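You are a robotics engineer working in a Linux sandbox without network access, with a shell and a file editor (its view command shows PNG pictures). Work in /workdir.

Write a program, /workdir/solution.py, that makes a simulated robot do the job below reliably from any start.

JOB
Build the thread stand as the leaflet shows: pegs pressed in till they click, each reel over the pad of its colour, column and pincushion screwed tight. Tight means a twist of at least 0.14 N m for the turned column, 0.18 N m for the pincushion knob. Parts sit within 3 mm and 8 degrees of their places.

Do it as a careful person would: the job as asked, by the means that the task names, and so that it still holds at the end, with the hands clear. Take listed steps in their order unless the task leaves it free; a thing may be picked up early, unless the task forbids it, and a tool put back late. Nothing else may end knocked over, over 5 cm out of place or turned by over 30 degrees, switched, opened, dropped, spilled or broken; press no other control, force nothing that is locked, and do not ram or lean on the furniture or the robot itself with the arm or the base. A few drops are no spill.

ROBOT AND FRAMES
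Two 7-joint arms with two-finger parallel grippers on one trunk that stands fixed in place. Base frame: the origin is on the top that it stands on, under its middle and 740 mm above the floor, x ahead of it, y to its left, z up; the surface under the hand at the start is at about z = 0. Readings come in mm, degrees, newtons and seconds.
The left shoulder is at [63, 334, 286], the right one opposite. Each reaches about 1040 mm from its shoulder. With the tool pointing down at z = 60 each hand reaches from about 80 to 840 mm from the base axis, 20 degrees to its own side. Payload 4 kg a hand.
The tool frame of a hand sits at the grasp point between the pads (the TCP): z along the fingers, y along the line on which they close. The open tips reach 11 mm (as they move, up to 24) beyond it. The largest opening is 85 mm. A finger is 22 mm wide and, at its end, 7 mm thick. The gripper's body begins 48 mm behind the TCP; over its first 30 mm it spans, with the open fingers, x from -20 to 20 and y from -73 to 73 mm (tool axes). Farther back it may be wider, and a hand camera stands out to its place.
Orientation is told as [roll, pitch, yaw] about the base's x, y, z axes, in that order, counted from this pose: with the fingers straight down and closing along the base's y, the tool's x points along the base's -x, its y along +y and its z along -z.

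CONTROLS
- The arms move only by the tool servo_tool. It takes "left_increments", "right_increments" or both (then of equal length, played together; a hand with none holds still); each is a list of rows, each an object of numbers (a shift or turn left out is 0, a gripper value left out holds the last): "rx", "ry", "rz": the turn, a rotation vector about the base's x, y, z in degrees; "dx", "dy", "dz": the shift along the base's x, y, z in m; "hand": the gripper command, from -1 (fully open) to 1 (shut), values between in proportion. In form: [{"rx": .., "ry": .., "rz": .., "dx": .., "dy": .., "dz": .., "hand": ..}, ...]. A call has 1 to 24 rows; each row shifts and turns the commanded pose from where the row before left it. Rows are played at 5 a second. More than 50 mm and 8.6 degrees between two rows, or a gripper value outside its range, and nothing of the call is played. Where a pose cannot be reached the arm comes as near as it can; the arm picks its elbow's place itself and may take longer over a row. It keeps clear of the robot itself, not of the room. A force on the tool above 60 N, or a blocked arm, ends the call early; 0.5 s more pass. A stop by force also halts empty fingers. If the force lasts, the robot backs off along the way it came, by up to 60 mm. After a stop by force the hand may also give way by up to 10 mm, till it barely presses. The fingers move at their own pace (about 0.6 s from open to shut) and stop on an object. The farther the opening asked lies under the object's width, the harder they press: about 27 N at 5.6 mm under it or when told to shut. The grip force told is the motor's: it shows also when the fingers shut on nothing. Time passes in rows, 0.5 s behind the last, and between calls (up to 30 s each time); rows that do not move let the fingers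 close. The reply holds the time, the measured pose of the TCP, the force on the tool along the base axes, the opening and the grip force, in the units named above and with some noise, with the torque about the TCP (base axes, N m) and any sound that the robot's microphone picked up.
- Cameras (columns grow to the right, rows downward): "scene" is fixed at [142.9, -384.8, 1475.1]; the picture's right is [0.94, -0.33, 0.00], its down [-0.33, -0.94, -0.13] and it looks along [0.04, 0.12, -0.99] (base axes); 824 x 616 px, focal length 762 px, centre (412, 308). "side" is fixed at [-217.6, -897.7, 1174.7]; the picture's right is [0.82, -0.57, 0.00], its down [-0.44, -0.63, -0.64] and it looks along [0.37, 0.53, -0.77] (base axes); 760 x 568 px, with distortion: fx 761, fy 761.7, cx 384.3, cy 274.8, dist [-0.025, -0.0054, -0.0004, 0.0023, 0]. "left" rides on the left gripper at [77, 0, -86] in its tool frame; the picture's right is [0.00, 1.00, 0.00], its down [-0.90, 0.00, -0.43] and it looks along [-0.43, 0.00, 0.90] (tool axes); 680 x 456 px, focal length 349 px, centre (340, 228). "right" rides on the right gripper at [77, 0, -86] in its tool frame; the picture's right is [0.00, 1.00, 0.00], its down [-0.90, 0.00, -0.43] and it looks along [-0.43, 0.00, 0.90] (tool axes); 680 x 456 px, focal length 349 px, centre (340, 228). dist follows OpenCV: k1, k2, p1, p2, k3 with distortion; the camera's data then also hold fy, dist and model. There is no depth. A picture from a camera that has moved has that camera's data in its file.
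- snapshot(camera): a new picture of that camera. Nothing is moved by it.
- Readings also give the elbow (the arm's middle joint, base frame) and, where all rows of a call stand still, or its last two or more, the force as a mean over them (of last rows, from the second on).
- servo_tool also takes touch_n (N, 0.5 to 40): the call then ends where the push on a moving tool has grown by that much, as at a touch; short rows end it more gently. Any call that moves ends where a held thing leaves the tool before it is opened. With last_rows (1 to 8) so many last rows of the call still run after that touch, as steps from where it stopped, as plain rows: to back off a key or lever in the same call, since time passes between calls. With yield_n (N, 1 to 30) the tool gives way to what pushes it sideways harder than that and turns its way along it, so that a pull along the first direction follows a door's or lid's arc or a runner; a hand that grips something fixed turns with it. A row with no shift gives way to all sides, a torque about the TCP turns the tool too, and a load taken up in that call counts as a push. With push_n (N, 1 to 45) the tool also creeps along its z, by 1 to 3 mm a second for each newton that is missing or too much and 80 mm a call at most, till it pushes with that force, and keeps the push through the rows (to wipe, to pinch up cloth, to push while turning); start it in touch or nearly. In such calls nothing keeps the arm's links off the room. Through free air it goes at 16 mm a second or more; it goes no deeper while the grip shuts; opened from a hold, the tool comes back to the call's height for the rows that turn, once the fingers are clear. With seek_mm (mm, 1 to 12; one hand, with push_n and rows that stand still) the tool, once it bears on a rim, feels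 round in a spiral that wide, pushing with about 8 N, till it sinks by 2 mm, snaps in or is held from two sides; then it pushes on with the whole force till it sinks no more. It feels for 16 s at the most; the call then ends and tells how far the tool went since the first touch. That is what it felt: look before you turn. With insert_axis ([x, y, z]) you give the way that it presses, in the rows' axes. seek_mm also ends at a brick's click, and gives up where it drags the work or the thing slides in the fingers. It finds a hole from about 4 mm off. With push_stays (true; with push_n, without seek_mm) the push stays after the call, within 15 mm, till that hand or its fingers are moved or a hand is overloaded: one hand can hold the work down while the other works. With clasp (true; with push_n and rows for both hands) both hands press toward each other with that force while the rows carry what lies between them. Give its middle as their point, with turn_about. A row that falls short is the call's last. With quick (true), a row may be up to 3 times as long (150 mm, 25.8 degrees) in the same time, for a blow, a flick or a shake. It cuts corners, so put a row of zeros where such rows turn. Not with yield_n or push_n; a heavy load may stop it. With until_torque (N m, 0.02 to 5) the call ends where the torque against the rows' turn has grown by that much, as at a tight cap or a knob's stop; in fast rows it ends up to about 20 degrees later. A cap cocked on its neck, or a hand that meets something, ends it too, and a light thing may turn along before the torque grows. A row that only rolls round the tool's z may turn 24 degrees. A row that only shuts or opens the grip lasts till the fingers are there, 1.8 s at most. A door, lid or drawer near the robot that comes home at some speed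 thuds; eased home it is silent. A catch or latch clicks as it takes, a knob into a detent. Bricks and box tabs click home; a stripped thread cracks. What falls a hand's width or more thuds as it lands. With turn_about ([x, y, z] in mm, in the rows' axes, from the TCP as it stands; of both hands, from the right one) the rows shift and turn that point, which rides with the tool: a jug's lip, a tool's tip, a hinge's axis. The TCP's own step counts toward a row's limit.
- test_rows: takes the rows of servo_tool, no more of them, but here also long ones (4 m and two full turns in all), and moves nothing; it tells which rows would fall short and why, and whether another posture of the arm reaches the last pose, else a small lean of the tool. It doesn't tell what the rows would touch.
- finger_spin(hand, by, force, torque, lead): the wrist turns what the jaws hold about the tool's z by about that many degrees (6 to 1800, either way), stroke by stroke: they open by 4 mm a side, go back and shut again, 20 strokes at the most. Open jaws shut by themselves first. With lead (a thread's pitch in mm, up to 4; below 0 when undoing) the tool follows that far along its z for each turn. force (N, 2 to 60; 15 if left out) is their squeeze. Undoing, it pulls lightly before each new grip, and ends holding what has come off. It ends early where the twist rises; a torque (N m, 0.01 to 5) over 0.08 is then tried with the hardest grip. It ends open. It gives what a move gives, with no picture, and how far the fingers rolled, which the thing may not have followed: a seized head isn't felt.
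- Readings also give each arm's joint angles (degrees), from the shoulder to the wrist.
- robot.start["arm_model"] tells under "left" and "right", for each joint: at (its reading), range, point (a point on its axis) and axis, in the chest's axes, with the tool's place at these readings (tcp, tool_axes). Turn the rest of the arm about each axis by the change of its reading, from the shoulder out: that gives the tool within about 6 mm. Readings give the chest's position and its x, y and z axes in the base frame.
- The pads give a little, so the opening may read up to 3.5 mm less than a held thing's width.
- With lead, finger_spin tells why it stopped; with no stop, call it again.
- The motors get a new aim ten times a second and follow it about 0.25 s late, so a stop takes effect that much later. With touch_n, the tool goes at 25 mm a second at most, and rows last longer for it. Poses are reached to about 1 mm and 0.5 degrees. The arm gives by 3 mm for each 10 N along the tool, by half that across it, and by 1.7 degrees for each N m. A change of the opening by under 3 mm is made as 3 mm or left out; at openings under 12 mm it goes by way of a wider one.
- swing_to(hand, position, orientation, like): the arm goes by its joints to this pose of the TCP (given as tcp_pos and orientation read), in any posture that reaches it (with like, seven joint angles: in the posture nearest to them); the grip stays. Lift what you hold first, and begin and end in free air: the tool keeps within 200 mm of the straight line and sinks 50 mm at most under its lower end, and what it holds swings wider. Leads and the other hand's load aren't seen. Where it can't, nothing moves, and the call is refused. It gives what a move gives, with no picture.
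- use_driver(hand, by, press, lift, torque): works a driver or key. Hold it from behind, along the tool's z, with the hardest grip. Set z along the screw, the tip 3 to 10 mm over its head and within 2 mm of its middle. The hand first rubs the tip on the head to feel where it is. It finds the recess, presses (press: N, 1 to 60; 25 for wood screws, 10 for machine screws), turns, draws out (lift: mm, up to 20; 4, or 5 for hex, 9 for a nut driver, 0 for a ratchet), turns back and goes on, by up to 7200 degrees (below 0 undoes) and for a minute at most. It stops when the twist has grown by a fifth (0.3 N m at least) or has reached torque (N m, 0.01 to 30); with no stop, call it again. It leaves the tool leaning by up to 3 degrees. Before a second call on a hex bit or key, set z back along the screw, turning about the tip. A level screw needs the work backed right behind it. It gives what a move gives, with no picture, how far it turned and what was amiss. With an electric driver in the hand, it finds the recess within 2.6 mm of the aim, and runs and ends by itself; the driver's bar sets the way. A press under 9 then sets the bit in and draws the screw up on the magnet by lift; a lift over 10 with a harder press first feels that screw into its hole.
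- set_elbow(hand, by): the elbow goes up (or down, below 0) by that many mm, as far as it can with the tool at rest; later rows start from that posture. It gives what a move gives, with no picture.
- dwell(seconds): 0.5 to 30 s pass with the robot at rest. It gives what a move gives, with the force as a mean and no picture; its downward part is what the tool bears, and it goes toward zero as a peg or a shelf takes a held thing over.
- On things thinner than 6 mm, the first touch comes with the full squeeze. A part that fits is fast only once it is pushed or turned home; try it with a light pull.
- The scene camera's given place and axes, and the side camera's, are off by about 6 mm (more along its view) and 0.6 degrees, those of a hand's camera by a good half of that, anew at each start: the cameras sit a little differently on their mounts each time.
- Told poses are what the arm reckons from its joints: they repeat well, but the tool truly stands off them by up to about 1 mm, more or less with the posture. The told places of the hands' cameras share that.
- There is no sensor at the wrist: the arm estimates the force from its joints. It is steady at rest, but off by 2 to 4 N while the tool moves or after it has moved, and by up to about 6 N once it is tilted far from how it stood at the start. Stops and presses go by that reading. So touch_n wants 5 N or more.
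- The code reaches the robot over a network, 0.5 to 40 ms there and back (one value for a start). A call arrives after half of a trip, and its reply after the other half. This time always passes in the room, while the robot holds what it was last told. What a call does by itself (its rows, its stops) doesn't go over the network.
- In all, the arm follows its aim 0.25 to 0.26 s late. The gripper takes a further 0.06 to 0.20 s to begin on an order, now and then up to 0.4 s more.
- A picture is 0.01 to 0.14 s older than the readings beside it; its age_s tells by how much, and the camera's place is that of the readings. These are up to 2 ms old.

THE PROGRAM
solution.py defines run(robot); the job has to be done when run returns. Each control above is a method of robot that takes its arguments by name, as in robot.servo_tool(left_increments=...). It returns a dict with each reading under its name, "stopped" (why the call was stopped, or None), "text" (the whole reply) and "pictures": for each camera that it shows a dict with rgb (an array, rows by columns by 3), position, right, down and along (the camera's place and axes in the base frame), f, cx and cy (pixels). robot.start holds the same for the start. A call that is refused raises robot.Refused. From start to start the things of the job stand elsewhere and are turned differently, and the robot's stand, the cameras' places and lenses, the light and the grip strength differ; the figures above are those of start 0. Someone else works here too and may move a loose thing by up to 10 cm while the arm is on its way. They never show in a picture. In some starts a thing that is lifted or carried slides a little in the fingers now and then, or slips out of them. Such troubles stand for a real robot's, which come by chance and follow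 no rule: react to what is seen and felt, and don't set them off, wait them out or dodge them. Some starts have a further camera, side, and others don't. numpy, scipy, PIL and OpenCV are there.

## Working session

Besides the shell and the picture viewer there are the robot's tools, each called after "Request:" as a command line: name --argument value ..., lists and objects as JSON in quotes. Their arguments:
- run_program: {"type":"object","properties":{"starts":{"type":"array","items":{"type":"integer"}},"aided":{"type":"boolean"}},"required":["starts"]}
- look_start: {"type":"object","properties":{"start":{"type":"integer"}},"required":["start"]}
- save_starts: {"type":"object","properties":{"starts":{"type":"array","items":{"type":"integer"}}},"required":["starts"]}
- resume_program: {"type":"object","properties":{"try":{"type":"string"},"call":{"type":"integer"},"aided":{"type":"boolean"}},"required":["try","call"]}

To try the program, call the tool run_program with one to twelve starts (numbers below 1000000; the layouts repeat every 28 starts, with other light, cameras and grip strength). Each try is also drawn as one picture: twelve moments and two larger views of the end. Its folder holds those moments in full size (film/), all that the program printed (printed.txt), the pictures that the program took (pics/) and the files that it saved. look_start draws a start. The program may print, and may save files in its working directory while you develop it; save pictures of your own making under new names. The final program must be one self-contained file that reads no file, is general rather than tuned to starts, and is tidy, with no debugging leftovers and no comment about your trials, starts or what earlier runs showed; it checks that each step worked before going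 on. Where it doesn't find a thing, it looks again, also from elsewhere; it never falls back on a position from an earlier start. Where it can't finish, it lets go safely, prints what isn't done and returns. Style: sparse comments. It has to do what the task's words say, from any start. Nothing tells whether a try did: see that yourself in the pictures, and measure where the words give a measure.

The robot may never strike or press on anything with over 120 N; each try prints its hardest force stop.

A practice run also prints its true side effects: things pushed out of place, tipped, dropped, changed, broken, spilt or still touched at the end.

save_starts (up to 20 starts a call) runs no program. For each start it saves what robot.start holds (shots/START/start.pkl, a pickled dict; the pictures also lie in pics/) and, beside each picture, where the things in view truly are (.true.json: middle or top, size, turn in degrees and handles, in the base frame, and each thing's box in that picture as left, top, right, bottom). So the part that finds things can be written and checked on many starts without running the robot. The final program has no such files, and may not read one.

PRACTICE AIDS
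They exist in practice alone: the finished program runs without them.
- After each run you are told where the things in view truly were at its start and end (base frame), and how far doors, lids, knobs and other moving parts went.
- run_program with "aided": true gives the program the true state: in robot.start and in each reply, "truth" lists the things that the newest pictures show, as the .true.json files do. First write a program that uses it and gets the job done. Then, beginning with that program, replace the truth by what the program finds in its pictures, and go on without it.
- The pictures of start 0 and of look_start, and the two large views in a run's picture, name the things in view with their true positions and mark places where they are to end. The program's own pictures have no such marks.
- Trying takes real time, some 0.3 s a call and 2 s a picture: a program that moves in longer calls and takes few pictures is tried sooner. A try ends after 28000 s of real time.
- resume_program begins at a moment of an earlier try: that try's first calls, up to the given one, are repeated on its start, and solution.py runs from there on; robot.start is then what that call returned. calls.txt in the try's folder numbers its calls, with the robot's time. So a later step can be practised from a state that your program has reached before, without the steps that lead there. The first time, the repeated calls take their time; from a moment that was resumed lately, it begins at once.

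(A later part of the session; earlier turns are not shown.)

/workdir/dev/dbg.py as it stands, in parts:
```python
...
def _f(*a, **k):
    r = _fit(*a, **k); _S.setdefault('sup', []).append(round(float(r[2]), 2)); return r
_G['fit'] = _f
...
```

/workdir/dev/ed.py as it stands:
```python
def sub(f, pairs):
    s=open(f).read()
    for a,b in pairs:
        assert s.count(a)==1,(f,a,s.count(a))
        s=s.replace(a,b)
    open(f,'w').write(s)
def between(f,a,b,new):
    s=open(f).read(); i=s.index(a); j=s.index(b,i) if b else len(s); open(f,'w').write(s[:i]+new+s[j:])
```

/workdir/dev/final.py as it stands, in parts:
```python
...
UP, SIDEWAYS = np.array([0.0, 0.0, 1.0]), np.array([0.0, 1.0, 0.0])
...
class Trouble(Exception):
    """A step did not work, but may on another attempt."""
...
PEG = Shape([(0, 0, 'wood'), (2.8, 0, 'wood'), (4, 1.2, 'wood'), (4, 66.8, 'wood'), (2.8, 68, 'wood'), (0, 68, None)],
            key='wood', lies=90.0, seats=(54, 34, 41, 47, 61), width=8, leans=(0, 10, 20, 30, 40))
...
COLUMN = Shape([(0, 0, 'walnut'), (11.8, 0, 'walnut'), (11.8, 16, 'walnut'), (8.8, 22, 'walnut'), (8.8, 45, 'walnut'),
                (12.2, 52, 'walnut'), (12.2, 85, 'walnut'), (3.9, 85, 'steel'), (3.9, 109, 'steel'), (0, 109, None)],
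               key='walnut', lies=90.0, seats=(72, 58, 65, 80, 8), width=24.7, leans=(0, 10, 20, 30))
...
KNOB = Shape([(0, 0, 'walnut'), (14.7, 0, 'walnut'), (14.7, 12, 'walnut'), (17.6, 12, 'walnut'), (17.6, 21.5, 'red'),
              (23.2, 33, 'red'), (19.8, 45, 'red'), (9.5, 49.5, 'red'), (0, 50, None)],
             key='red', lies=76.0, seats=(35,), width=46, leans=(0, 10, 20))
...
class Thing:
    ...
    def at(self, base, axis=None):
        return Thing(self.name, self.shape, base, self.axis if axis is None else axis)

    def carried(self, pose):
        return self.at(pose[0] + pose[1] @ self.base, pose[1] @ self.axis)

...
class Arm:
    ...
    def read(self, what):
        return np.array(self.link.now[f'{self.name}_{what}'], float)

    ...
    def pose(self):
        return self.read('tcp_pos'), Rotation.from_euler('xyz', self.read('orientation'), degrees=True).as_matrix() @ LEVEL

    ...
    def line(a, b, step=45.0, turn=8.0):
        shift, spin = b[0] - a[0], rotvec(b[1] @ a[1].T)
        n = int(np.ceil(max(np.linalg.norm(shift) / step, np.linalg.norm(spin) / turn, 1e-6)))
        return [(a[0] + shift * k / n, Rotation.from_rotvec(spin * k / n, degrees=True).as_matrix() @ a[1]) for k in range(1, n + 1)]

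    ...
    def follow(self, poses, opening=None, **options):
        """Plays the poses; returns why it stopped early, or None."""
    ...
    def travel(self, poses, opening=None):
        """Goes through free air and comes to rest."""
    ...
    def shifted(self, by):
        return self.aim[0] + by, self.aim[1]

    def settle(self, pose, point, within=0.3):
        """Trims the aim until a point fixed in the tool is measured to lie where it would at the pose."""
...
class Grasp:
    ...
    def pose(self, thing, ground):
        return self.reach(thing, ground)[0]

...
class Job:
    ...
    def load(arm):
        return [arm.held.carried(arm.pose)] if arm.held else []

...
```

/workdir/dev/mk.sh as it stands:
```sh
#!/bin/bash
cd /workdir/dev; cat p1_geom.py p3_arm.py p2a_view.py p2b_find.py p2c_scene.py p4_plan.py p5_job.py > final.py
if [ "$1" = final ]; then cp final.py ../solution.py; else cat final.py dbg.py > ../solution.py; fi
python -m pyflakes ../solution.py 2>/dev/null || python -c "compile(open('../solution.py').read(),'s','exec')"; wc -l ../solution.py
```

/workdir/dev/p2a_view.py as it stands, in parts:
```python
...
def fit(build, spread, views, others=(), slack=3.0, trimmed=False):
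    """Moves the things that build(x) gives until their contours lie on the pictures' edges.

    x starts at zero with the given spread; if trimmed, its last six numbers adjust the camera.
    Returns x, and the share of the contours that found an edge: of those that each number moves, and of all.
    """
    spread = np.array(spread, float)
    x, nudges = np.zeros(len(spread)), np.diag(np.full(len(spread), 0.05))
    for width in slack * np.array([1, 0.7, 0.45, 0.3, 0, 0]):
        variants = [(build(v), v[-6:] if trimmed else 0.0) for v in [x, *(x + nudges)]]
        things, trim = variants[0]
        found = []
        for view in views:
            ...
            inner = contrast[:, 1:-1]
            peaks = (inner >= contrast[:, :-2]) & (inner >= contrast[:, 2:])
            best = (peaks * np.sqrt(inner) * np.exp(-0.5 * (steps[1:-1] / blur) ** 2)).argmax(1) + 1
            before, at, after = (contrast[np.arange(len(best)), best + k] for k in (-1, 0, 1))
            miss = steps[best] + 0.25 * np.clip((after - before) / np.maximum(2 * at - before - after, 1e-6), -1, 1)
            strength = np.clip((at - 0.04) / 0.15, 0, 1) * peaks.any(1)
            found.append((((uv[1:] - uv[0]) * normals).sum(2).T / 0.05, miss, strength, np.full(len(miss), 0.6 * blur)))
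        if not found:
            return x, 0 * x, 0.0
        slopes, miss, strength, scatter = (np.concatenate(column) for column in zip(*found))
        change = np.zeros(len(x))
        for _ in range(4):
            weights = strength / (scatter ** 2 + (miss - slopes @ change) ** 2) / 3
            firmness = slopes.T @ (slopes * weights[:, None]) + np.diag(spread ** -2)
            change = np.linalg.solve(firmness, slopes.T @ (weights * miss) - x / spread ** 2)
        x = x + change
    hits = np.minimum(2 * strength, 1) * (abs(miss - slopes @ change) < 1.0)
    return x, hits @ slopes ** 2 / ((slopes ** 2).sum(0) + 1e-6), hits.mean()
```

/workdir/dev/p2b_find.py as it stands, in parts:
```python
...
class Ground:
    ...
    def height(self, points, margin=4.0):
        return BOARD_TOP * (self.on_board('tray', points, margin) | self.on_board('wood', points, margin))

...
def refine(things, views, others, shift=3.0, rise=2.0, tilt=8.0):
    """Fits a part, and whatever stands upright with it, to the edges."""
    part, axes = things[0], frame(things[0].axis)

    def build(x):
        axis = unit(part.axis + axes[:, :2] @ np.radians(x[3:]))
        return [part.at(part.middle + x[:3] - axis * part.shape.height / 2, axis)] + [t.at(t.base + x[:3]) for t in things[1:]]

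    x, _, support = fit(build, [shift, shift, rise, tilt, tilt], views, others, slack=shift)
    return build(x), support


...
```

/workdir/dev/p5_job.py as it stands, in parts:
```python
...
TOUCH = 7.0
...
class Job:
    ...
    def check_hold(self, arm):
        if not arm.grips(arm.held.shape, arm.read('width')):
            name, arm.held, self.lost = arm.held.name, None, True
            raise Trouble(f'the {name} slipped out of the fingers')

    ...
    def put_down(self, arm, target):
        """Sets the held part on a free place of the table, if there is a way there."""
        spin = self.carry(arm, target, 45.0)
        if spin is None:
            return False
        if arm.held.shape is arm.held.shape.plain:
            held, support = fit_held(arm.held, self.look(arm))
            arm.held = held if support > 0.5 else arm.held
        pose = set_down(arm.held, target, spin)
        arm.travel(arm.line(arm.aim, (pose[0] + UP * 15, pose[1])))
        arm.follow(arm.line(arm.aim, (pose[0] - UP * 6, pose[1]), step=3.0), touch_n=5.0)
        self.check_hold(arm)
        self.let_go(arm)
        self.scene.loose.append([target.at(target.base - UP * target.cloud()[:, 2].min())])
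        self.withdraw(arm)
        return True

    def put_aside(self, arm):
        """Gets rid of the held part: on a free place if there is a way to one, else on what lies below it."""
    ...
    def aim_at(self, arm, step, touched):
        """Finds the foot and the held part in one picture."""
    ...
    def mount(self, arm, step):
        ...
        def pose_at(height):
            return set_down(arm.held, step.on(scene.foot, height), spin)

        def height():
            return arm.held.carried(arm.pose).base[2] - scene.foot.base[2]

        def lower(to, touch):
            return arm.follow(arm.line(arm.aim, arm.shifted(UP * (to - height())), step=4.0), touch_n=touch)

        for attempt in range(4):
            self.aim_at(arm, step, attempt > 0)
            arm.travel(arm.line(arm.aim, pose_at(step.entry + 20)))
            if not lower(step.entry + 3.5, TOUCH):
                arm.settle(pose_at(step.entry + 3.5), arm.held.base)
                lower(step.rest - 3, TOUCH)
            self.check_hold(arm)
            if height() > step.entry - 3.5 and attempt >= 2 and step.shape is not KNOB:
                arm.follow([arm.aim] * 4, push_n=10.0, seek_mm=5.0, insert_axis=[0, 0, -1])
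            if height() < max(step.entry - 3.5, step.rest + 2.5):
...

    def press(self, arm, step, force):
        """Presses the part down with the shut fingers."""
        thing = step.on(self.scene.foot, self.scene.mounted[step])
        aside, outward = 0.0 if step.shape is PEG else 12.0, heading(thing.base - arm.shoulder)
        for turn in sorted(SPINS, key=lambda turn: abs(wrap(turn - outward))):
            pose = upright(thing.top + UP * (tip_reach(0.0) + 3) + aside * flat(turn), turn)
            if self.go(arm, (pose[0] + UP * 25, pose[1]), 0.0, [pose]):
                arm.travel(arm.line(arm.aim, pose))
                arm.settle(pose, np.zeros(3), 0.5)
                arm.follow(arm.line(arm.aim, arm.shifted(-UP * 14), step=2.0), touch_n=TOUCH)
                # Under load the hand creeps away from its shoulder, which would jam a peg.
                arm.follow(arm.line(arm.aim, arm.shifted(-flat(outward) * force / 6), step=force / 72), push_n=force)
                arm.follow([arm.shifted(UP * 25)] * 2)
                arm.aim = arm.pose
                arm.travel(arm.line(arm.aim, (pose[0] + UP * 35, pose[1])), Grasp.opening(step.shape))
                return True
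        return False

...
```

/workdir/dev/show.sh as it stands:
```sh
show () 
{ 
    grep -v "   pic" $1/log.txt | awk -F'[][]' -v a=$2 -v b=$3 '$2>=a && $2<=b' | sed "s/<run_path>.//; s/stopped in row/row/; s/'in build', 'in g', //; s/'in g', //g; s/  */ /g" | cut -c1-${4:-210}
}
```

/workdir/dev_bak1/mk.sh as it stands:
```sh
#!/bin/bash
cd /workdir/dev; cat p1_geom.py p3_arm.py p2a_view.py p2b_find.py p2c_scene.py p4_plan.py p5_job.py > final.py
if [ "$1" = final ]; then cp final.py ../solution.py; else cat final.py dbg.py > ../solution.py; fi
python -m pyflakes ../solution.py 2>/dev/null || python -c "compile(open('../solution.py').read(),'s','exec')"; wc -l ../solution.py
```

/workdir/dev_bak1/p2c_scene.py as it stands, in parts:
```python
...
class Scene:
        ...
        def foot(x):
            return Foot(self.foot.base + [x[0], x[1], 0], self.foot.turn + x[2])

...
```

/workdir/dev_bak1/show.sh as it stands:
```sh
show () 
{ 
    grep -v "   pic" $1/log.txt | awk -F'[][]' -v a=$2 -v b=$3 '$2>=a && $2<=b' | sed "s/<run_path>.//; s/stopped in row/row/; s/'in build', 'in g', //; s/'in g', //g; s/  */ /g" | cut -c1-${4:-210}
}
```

```bash
cd /workdir/dev; cat > /tmp/e.py <<'E'
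exec(open('ed.py').read())
sub('p2a_view.py',[("    Returns x, and the share of the contours that found an edge: of those that each number moves, and of all.","    Returns x, and the share of the contours that found an edge."),
("return x, 0 * x, 0.0","return x, 0.0"),
("""    hits = np.minimum(2 * strength, 1) * (abs(miss - slopes @ change) < 1.0)
    return x, hits @ slopes ** 2 / ((slopes ** 2).sum(0) + 1e-6), hits.mean()
""","""    return x, np.mean(np.minimum(2 * strength, 1) * (abs(miss - slopes @ change) < 1.0))
""")])
for f in ('p2b_find.py','p2c_scene.py'):
    s=open(f).read().replace('x, _, support = fit(','x, support = fit('); open(f,'w').write(s)
sub('dbg.py',[("round(float(r[2]), 2)","round(float(r[1]), 2)")])
between('p5_job.py',"        for attempt in range(4):\n            self.aim_at","    def press(",'''        def felt(held):
            """The hold, slid so that the part's end lies at the height of the entry."""
            return held.at(held.base + arm.pose[1].T @ UP * (step.entry - 0.7 - held.carried(arm.pose).base[2]))

        expected, entered = arm.held, max(step.entry - 6, step.rest + 2.5)
        self.aim_at(arm, step, False)
        if step.shape in (PEG, COLUMN, KNOB) and np.linalg.norm(arm.held.base - expected.base) > 2.5:
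            # One picture cannot tell a slide from a tilt, so the part feels for its height beside the hole.
            p, R = pose_at(step.entry + 20)
            arm.travel(arm.line(arm.aim, (p + 9 * R[:, 1], R)))
            arm.held = felt(expected) if lower(step.entry - 22, TOUCH) else expected
            arm.travel(arm.line(arm.aim, pose_at(step.entry + 25)))
            self.check_hold(arm)
            self.aim_at(arm, step, True)
        for attempt in range(4):
            arm.travel(arm.line(arm.aim, pose_at(step.entry + 20)))
            if not lower(step.entry + 3.5, TOUCH):
                arm.settle(pose_at(step.entry + 3.5), arm.held.base)
                lower(step.rest - 3, TOUCH)
            self.check_hold(arm)
            if height() > entered and attempt >= 2 and step.shape is not KNOB:
                arm.follow([arm.aim] * 4, push_n=10.0, seek_mm=5.0, insert_axis=[0, 0, -1])
            for _ in range(2):
                if step.rest + 1.5 < height() < max(step.entry - 2.5, entered):
                    lower(step.rest - 3, 2 * TOUCH)
            if height() < entered:
                scene.mounted[step] = step.rest
                return
            arm.held = felt(arm.held)
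            arm.travel(arm.line(arm.aim, arm.shifted(UP * 25)))
            self.aim_at(arm, step, True)
        self.put_aside(arm)
        raise Trouble(f'the {step} does not go in')

''')
sub('p5_job.py',[("(pose[0] - UP * 6, pose[1]), step=3.0)","(pose[0] - UP * 18, pose[1]), step=3.0)"),
("            return arm.held.carried(arm.pose).base[2] - scene.foot.base[2]\n","            return arm.held.carried(arm.pose).base[2]\n")])
E
python /tmp/e.py; grep -n "foot.base\[2\]" p*.py; ./mk.sh; cd ../runs; . ../dev/show.sh; cat 018_start116/printed.txt; grep -n "INJECT\|TROUBLE\|foot found\|SURVEY" 018_start116/log.txt | cut -c1-220
```

```text
p5_job.py:471:        height = thing.base[2] - scene.foot.base[2]
2032 ../solution.py
Setback: injected.
Setback: injected.
Setback: injected.
Setback: the knob is not to be seen.
Setback: the foot is not to be seen.
Setback: the knob is not to be seen.
Setback: the knob is not to be seen.
Setback: the knob is not to be seen.
Setback: the knob is not to be seen.
Setback: the knob is not to be seen.
Setback: the knob is not to be seen.
Setback: the knob is not to be seen.
Setback: the knob is not to be seen.
Giving up: the knob could not be fitted.
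Not done: knob.
sim 1771 s, real 3376 s
3:[24] SURVEY call 6
17:[47]   foot found True foot [222.3 -18.6  17.5] t0.0 err [ 2.3  1.4 -0.5] tt0 [0.63, 0.64]
90:[233] INJECT drop peg [ 312.6 -145.3  160.6]
91:[234] TROUBLE <run_path>.Stopped: injected ['in build', 'in g', 'in install', 'in mount', 'in g', 'in carry', 'in go', 'in _tv']
92:[237] SURVEY call 140
106:[264]   foot found True foot [220.3 -19.4  17.5] t0.0 err [ 0.3  0.6 -0.5] tt0 [0.87, 0.87]
184:[460] INJECT drop blue reel [ 65.4 160.  108. ]
185:[462] TROUBLE <run_path>.Stopped: injected ['in build', 'in g', 'in install', 'in fetch', 'in pick_up', 'in take', 'in _tv']
186:[464] SURVEY call 282
199:[488]   foot found True foot [220.4 -19.2  17.5] t0.0 err [ 0.4  0.8 -0.5] tt0 [0.82, 0.82]
271:[775] INJECT drop knob [248.8 -93.2 200.5]
272:[776] TROUBLE <run_path>.Stopped: injected ['in build', 'in g', 'in install', 'in mount', 'in g', 'in carry', 'in go', 'in _tv']
273:[778] SURVEY call 398
287:[805]   foot found True foot [220.5 -19.1  17.5] t0.0 err [ 0.5  0.9 -0.5] tt0 [0.77, 0.77]
307:[891] TROUBLE <run_path>.Trouble: the knob is not to be seen ['in build', 'in g', 'in install', 'in fetch', 'in pick_up']
308:[898] SURVEY call 459
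324:[930]   foot found False False [0.22, 0.22, 0.5, 0.5]
325:[930] TROUBLE <run_path>.Trouble: the foot is not to be seen ['in build', 'in g', 'in survey']
326:[930] SURVEY call 487
345:[985]   foot found True foot [177.   14.6  17.5] t0.0 err [ 0.  -0.4 -0.5] tt0 [0.19, 0.19, 0.76, 0.76]
360:[1064] TROUBLE <run_path>.Trouble: the knob is not to be seen ['in build', 'in g', 'in install', 'in fetch', 'in pick_up']
361:[1070] SURVEY call 543
376:[1098]   foot found True foot [177.   14.5  17.5] t0.0 err [ 0.  -0.5 -0.5] tt0 [0.74, 0.75]
391:[1159] TROUBLE <run_path>.Trouble: the knob is not to be seen ['in build', 'in g', 'in install', 'in fetch', 'in pick_up']
392:[1165] SURVEY call 596
408:[1195]   foot found True foot [177.   14.6  17.5] t0.0 err [ 0.  -0.4 -0.5] tt0 [0.77, 0.77]
424:[1258] TROUBLE <run_path>.Trouble: the knob is not to be seen ['in build', 'in g', 'in install', 'in fetch', 'in pick_up']
425:[1263] SURVEY call 651
440:[1292]   foot found True foot [177.1  14.6  17.5] t0.0 err [ 0.1 -0.4 -0.5] tt0 [0.8, 0.8]
456:[1358] TROUBLE <run_path>.Trouble: the knob is not to be seen ['in build', 'in g', 'in install', 'in fetch', 'in pick_up']
457:[1366] SURVEY call 705
473:[1396]   foot found True foot [176.9  14.8  17.5] t0.0 err [ 0.9 -0.2 -0.5] tt0 [0.74, 0.75]
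488:[1459] TROUBLE <run_path>.Trouble: the knob is not to be seen ['in build', 'in g', 'in install', 'in fetch', 'in pick_up']
489:[1466] SURVEY call 759
505:[1496]   foot found True foot [176.5  15.   17.5] t0.0 err [ 0.5  0.  -0.5] tt0 [0.76, 0.76]
521:[1559] TROUBLE <run_path>.Trouble: the knob is not to be seen ['in build', 'in g', 'in install', 'in fetch', 'in pick_up']
522:[1565] SURVEY call 814
538:[1596]   foot found True foot [176.5  14.9  17.5] t0.0 err [ 0.5 -0.1 -0.5] tt0 [0.78, 0.77]
553:[1660] TROUBLE <run_path>.Trouble: the knob is not to be seen ['in build', 'in g', 'in install', 'in fetch', 'in pick_up']
554:[1666] SURVEY call 868
569:[1694]   foot found True foot [176.4  15.1  17.5] t0.0 err [ 0.4  0.1 -0.5] tt0 [0.78, 0.77]
584:[1756] TROUBLE <run_path>.Trouble: the knob is not to be seen ['in build', 'in g', 'in install', 'in fetch', 'in pick_up']
```

```bash
cd /workdir/dev; cat > /tmp/e.py <<'E'
exec(open('ed.py').read())
sub('p5_job.py',[("""        def height():
            return arm.held.carried(arm.pose).base[2]
""","""        def height(held=None):
            return (held or arm.held).carried(arm.pose).base[2] - scene.foot.base[2]
"""),("(step.entry - 0.7 - held.carried(arm.pose).base[2])","(step.entry - 0.7 - height(held))")])
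E
python /tmp/e.py; cd ../runs; . ../dev/show.sh; show 018_start116 760 990 250; ls 018_start116 018_start116/film; grep -n "" 018_start116/calls.txt | sed -n 440,490p | cut -c1-200
```

```text
[764] grasp left spin 75.0 lean 0 False 35 q [ 56. 63. -36. 46. 33. 79. -20.]
[764] refit knob [ 313.5 -278.5 31.7] t0.0 err [ 0.5 0.5 -1.3] tt0 S0.66 moved [-0.6 0.2 -0.9] 2
[768] #391 servo_tool l {'touch_n': 7.0} [ 313.3 -278.6 50.9] F [-0.6 -0.9 2.8] Tz -0.07 w 64.0 
[773] #394 set_elbow l {'by': 200} [ 313.5 -278.4 117. ] F [-0.5 -0.2 0.3] Tz 0.06 w 45.6 
[775] #395 servo_tool l {} [248.8 -93.2 200.5] F [-0.2 -1.7 0.9] Tz 0.01 w 52.9 ['heard: thud'] 
[775] INJECT drop knob [248.8 -93.2 200.5]
[776] TROUBLE Stopped: injected ['in install', 'in mount', 'in carry', 'in go', 'in _tv']
[778] SURVEY call 398
[800] #418 swing_to l {} [339.9 489.6 309.9] F [-1.2 -1.4 1.7] Tz 0.06 w 84.8 
[805] foot found True foot [220.5 -19.1 17.5] t0.0 err [ 0.5 0.9 -0.5] tt0 [0.77, 0.77]
[805] parts 1 kno[463, 39, 28]/46?0.55 ground -655.0 630.0 419.3722476922467 12
[822] #430 set_elbow l {'by': 200} [470.7 32.5 170.2] F [-0.3 -1. 0.5] Tz 0.20 w 84.8 
[829] parts 0 ground -655.0 630.0 419.3722476922467 12
[856] #442 swing_to l {} [303.4 468.2 269.8] F [-1.6 -0.9 2.4] Tz 0.11 w 14.3 
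[881] #453 swing_to l {} [ 252.5 -103. 230.3] F [-1.2 -2. 1.7] Tz 0.00 w 85.3 
[891] parts 0 ground -655.0 630.0 419.3722476922467 12
[891] STEP knob call 458
[891] TROUBLE Trouble: the knob is not to be seen ['in install', 'in fetch', 'in pick_up']
[898] SURVEY call 459
[907] #467 swing_to l {} [279.8 234.9 265. ] F [-2.6 -1.3 0.9] Tz -0.11 w 85.3 
[915] #472 swing_to r {} [205. -45.1 265.4] F [ 1.5 -1.4 0.9] Tz -0.23 w 85.3 
[928] #485 swing_to r {} [ 314.9 -454.6 265.3] F [ 0.5 -1.2 0.7] Tz -0.03 w 85.3 
[930] foot found False False [0.22, 0.22, 0.5, 0.5]
[930] TROUBLE Trouble: the foot is not to be seen ['in survey']
[930] SURVEY call 487
[948] #488 swing_to l {} [174.7 445.1 264.5] F [-2.5 -0.5 2.6] Tz 0.10 w 85.3 
[954] #491 swing_to l {} [220.1 70.2 270. ] F [-2. -2.6 2.5] Tz 0.11 w 85.3 
[961] #498 swing_to r {} [ 174.1 -469.9 264.4] F [ 1. -0.8 0.8] Tz 0.07 w 85.3 
[968] #501 swing_to r {} [219.9 -69.7 269.6] F [ 0.7 -1.1 1.9] Tz -0.27 w 85.3 
[977] #510 swing_to l {} [329.8 470. 270.2] F [-2.5 -0.9 0.6] Tz 0.09 w 85.3 
[984] #515 swing_to r {} [ 329.8 -479.8 270.1] F [0.1 0.4 1.1] Tz -0.19 w 85.3 
[985] foot found True foot [177. 14.6 17.5] t0.0 err [ 0. -0.4 -0.5] tt0 [0.19, 0.19, 0.76, 0.76]
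[985] parts 0 ground -660.0 630.0 419.16311163390435 12
018_start116:
calls.txt
film
film.png
log.txt
pics
printed.txt
solution.py

018_start116/film:
00_0s.png
01_51s.png
02_120s.png
03_170s.png
04_237s.png
05_376s.png
06_529s.png
07_890s.png
08_1063s.png
09_1247s.png
10_1538s.png
11_1771s.png
440:440 784.7 s snapshot
441:441 786.6 s servo_tool
442:442 786.6 s snapshot
443:443 787.8 s servo_tool
444:444 787.8 s snapshot
445:445 790.9 s servo_tool
446:446 790.9 s snapshot
447:447 792.5 s servo_tool
448:448 792.5 s snapshot
449:449 794.2 s servo_tool
450:450 794.2 s snapshot
451:451 795.4 s servo_tool
452:452 795.4 s snapshot
453:453 797.5 s servo_tool
454:454 797.5 s snapshot
455:455 800.3 s swing_to
456:456 801.9 s servo_tool
457:457 801.9 s snapshot
458:458 803.8 s servo_tool
459:459 803.9 s snapshot
460:460 805.4 s servo_tool
461:461 805.4 s snapshot
462:462 812.3 s servo_tool
463:463 812.3 s test_rows
464:464 816.8 s servo_tool
465:465 816.9 s snapshot
466:466 816.9 s test_rows
467:467 820.8 s servo_tool
468:468 820.9 s snapshot
469:469 822.5 s set_elbow
470:470 822.5 s test_rows
471:471 827.8 s servo_tool
472:472 828.6 s servo_tool
473:473 828.6 s snapshot
474:474 832.6 s test_rows
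475:475 837.1 s servo_tool
476:476 837.1 s snapshot
477:477 837.2 s test_rows
478:478 840.9 s servo_tool
479:479 840.9 s snapshot
480:480 841.0 s test_rows
481:481 846.3 s servo_tool
482:482 847.0 s servo_tool
483:483 847.0 s snapshot
484:484 851.6 s servo_tool
485:485 855.9 s swing_to
486:486 855.9 s test_rows
487:487 858.9 s servo_tool
488:488 858.9 s snapshot
489:489 858.9 s test_rows
490:490 862.6 s servo_tool
```

```bash
cd /workdir/runs; python - <<'E'
import json,glob,os
fs=sorted(glob.glob('018_start116/pics/*.true.json'),key=lambda f:int(os.path.basename(f).split('_')[0]))
last={}
for f in fs:
    n=int(os.path.basename(f).split('_')[0])
    if n<430: continue
    T=json.load(open(f)); T=T if isinstance(T,list) else T.get('things',T)
    for t in T:
        if any(k in t['name'] for k in('foot','knob','tray')):
            c=[round(x) for x in t['centre']]
            if t['name'] not in last or max(abs(a-b) for a,b in zip(c,last[t['name']]))>2: print(n,t['name'],c,t.get('tilt')); last[t['name']]=c
E
ls 018_start116/pics | head -5; sed -n 490,530p 018_start116/calls.txt | tr '\n' ';'
```

```text
000_left.json
000_left.png
000_right.json
000_right.png
000_scene.json
490 862.6 s servo_tool;491 862.7 s snapshot;492 862.7 s test_rows;493 868.1 s servo_tool;494 868.8 s servo_tool;495 868.8 s snapshot;496 874.2 s servo_tool;497 874.2 s test_rows;498 878.9 s servo_tool;499 879.0 s snapshot;500 881.0 s swing_to;501 881.0 s test_rows;502 884.7 s servo_tool;503 884.8 s snapshot;504 884.8 s test_rows;505 890.1 s servo_tool;506 890.9 s servo_tool;507 890.9 s snapshot;508 898.1 s servo_tool;509 900.4 s servo_tool;510 901.3 s servo_tool;511 901.4 s snapshot;512 903.0 s servo_tool;513 903.1 s snapshot;514 904.8 s servo_tool;515 904.8 s snapshot;516 907.4 s swing_to;517 908.5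 s servo_tool;518 908.5 s snapshot;519 911.8 s servo_tool;520 911.8 s snapshot;521 915.0 s swing_to;522 916.6 s servo_tool;523 916.6 s snapshot;524 918.4 s servo_tool;525 918.4 s snapshot;526 919.5 s servo_tool;527 919.5 s snapshot;528 921.8 s servo_tool;529 921.8 s snapshot;530 923.5 s servo_tool;
```

View /workdir/runs/018_start116/film.png

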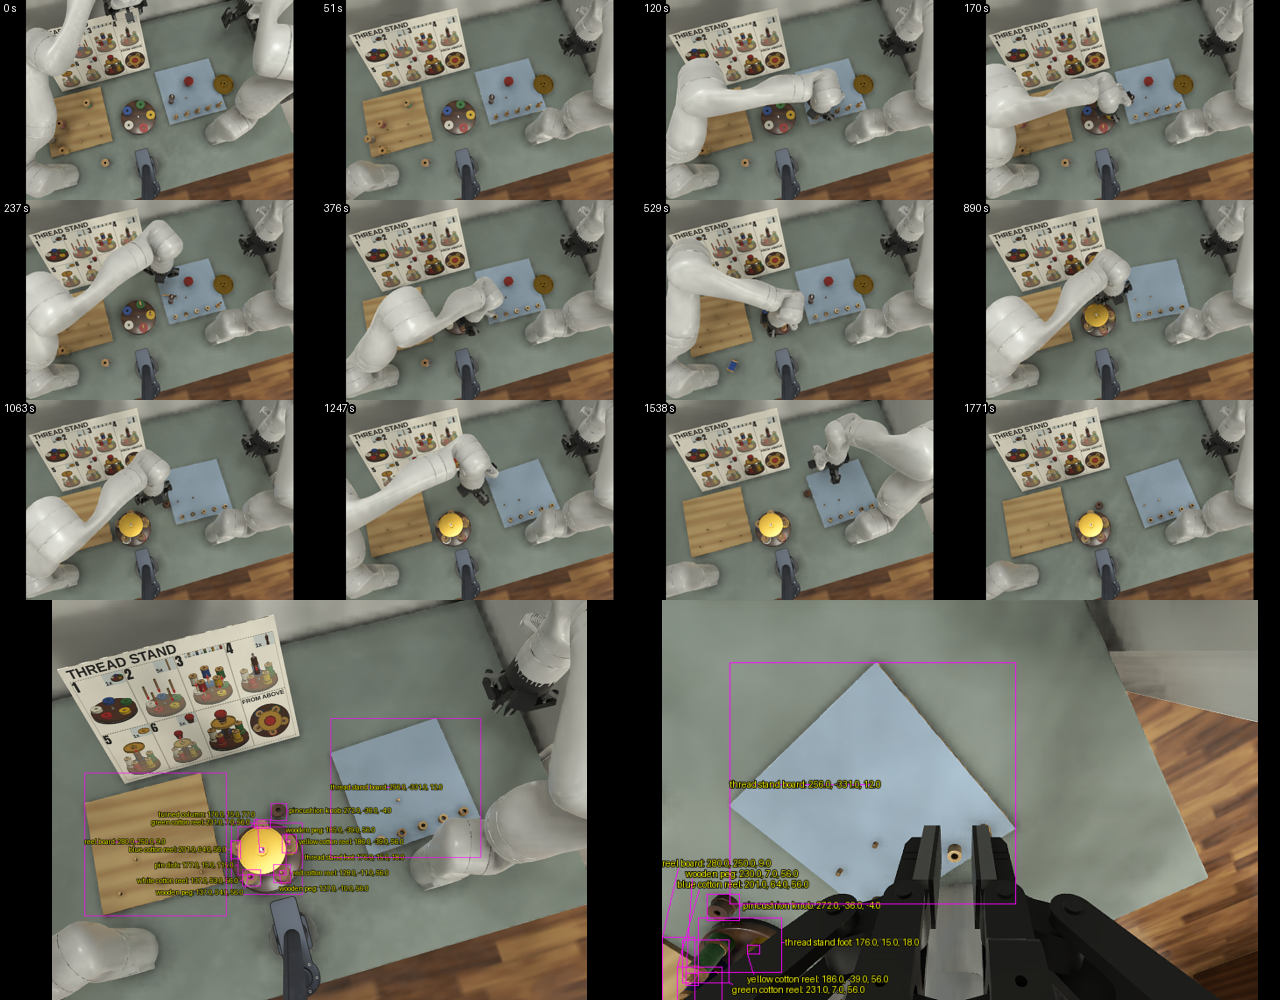

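```bash
cd /workdir/runs; python - <<'E'
import cv2,numpy as np,glob,os
fs=sorted(glob.glob('018_start116/pics/*.png'),key=lambda f:int(os.path.basename(f).split('_')[0]))
fs=[f for f in fs if int(os.path.basename(f).split('_')[0]) in (440,476,479,483,499,503,507,511,513,515,523,525)]
ims=[cv2.putText(cv2.resize(cv2.imread(f),(510,342)),os.path.basename(f),(5,20),0,.6,(0,255,255),2) for f in fs]
print(len(ims), [os.path.basename(f) for f in sorted(glob.glob('018_start116/pics/*.png'))][60:80])
while len(ims)%3: ims.append(ims[0]*0)
cv2.imwrite('../my/m1.png',np.vstack([np.hstack(ims[i:i+3]) for i in range(0,len(ims),3)]))
E
```

```text
4 ['139_left.png', '147_left.png', '155_left.png', '172_left.png', '185_left.png', '187_left.png', '189_left.png', '191_left.png', '193_right.png', '196_right.png', '198_right.png', '200_right.png', '202_left.png', '205_left.png', '207_right.png', '210_right.png', '216_left.png', '224_left.png', '236_left.png', '251_left.png']
```

```bash
cd /workdir/runs; python - <<'E'
import cv2,numpy as np,glob,os
fs=sorted(glob.glob('018_start116/pics/*.png'),key=lambda f:int(os.path.basename(f).split('_')[0]))
print([os.path.basename(f) for f in fs if 430<int(os.path.basename(f).split('_')[0])<540])
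fs=[f for f in fs if 430<int(os.path.basename(f).split('_')[0])<540]
fs=[fs[i] for i in (1,2,3,15,16,17,21,22,23,24,25,26)]
ims=[cv2.putText(cv2.resize(cv2.imread(f),(510,342)),os.path.basename(f),(5,20),0,.6,(0,255,255),2) for f in fs]
while len(ims)%3: ims.append(ims[0]*0)
cv2.imwrite('../my/m1.png',np.vstack([np.hstack(ims[i:i+3]) for i in range(0,len(ims),3)]))
E
```

```text
['434_left.png', '443_left.png', '448_right.png', '458_right.png', '464_right.png', '470_left.png', '483_left.png', '485_left.png', '487_left.png', '489_left.png', '491_right.png', '493_right.png', '495_right.png', '497_right.png', '500_left.png', '503_left.png', '505_right.png', '507_right.png', '511_left.png', '514_left.png', '519_left.png', '522_left.png', '526_left.png', '530_left.png', '535_right.png', '538_right.png']Traceback (most recent call last):
  File "<stdin>", line 5, in <module>
IndexError: list index out of range
```

View /workdir/my/m1.png

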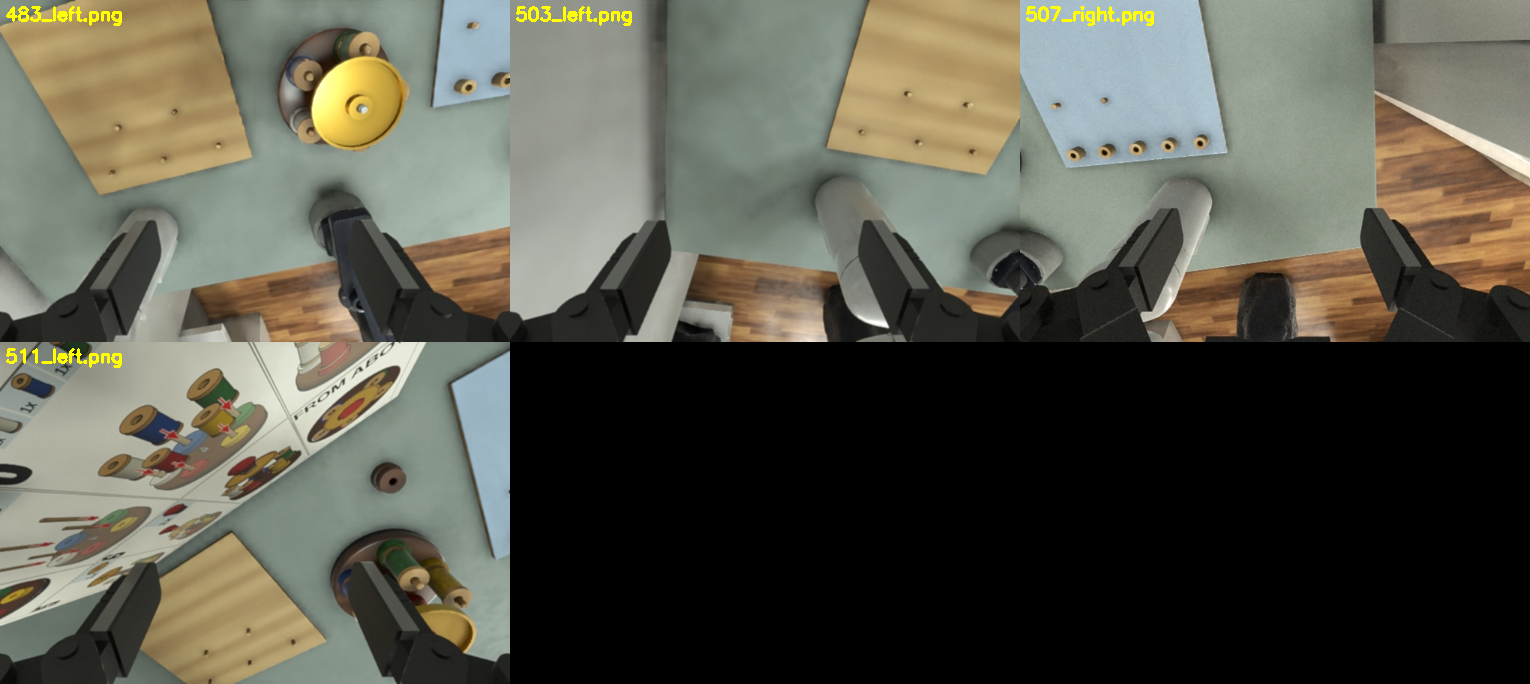

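```bash
cd /workdir/dev; ./mk.sh final; OMP_NUM_THREADS=1 timeout 500 python fake.py 0 1 2>&1 | tail -5
```

```text
1962 ../solution.py
0 peg:l0 peg:l10 peg:r-20 peg:r-10 peg:r-10 red:r0 yel:r0 gre:l-10 blu:l0 whi:r0 col:r-10 regrip dis:r0 kno:r0 8s
1 peg:r0 peg:r0 peg:r0 peg:r-10 peg:r-10 red:l-10 yel:l-10 gre:r0 blu:r10 whi:l-20 col:r0 dis:r-15 kno:r0 7s
```

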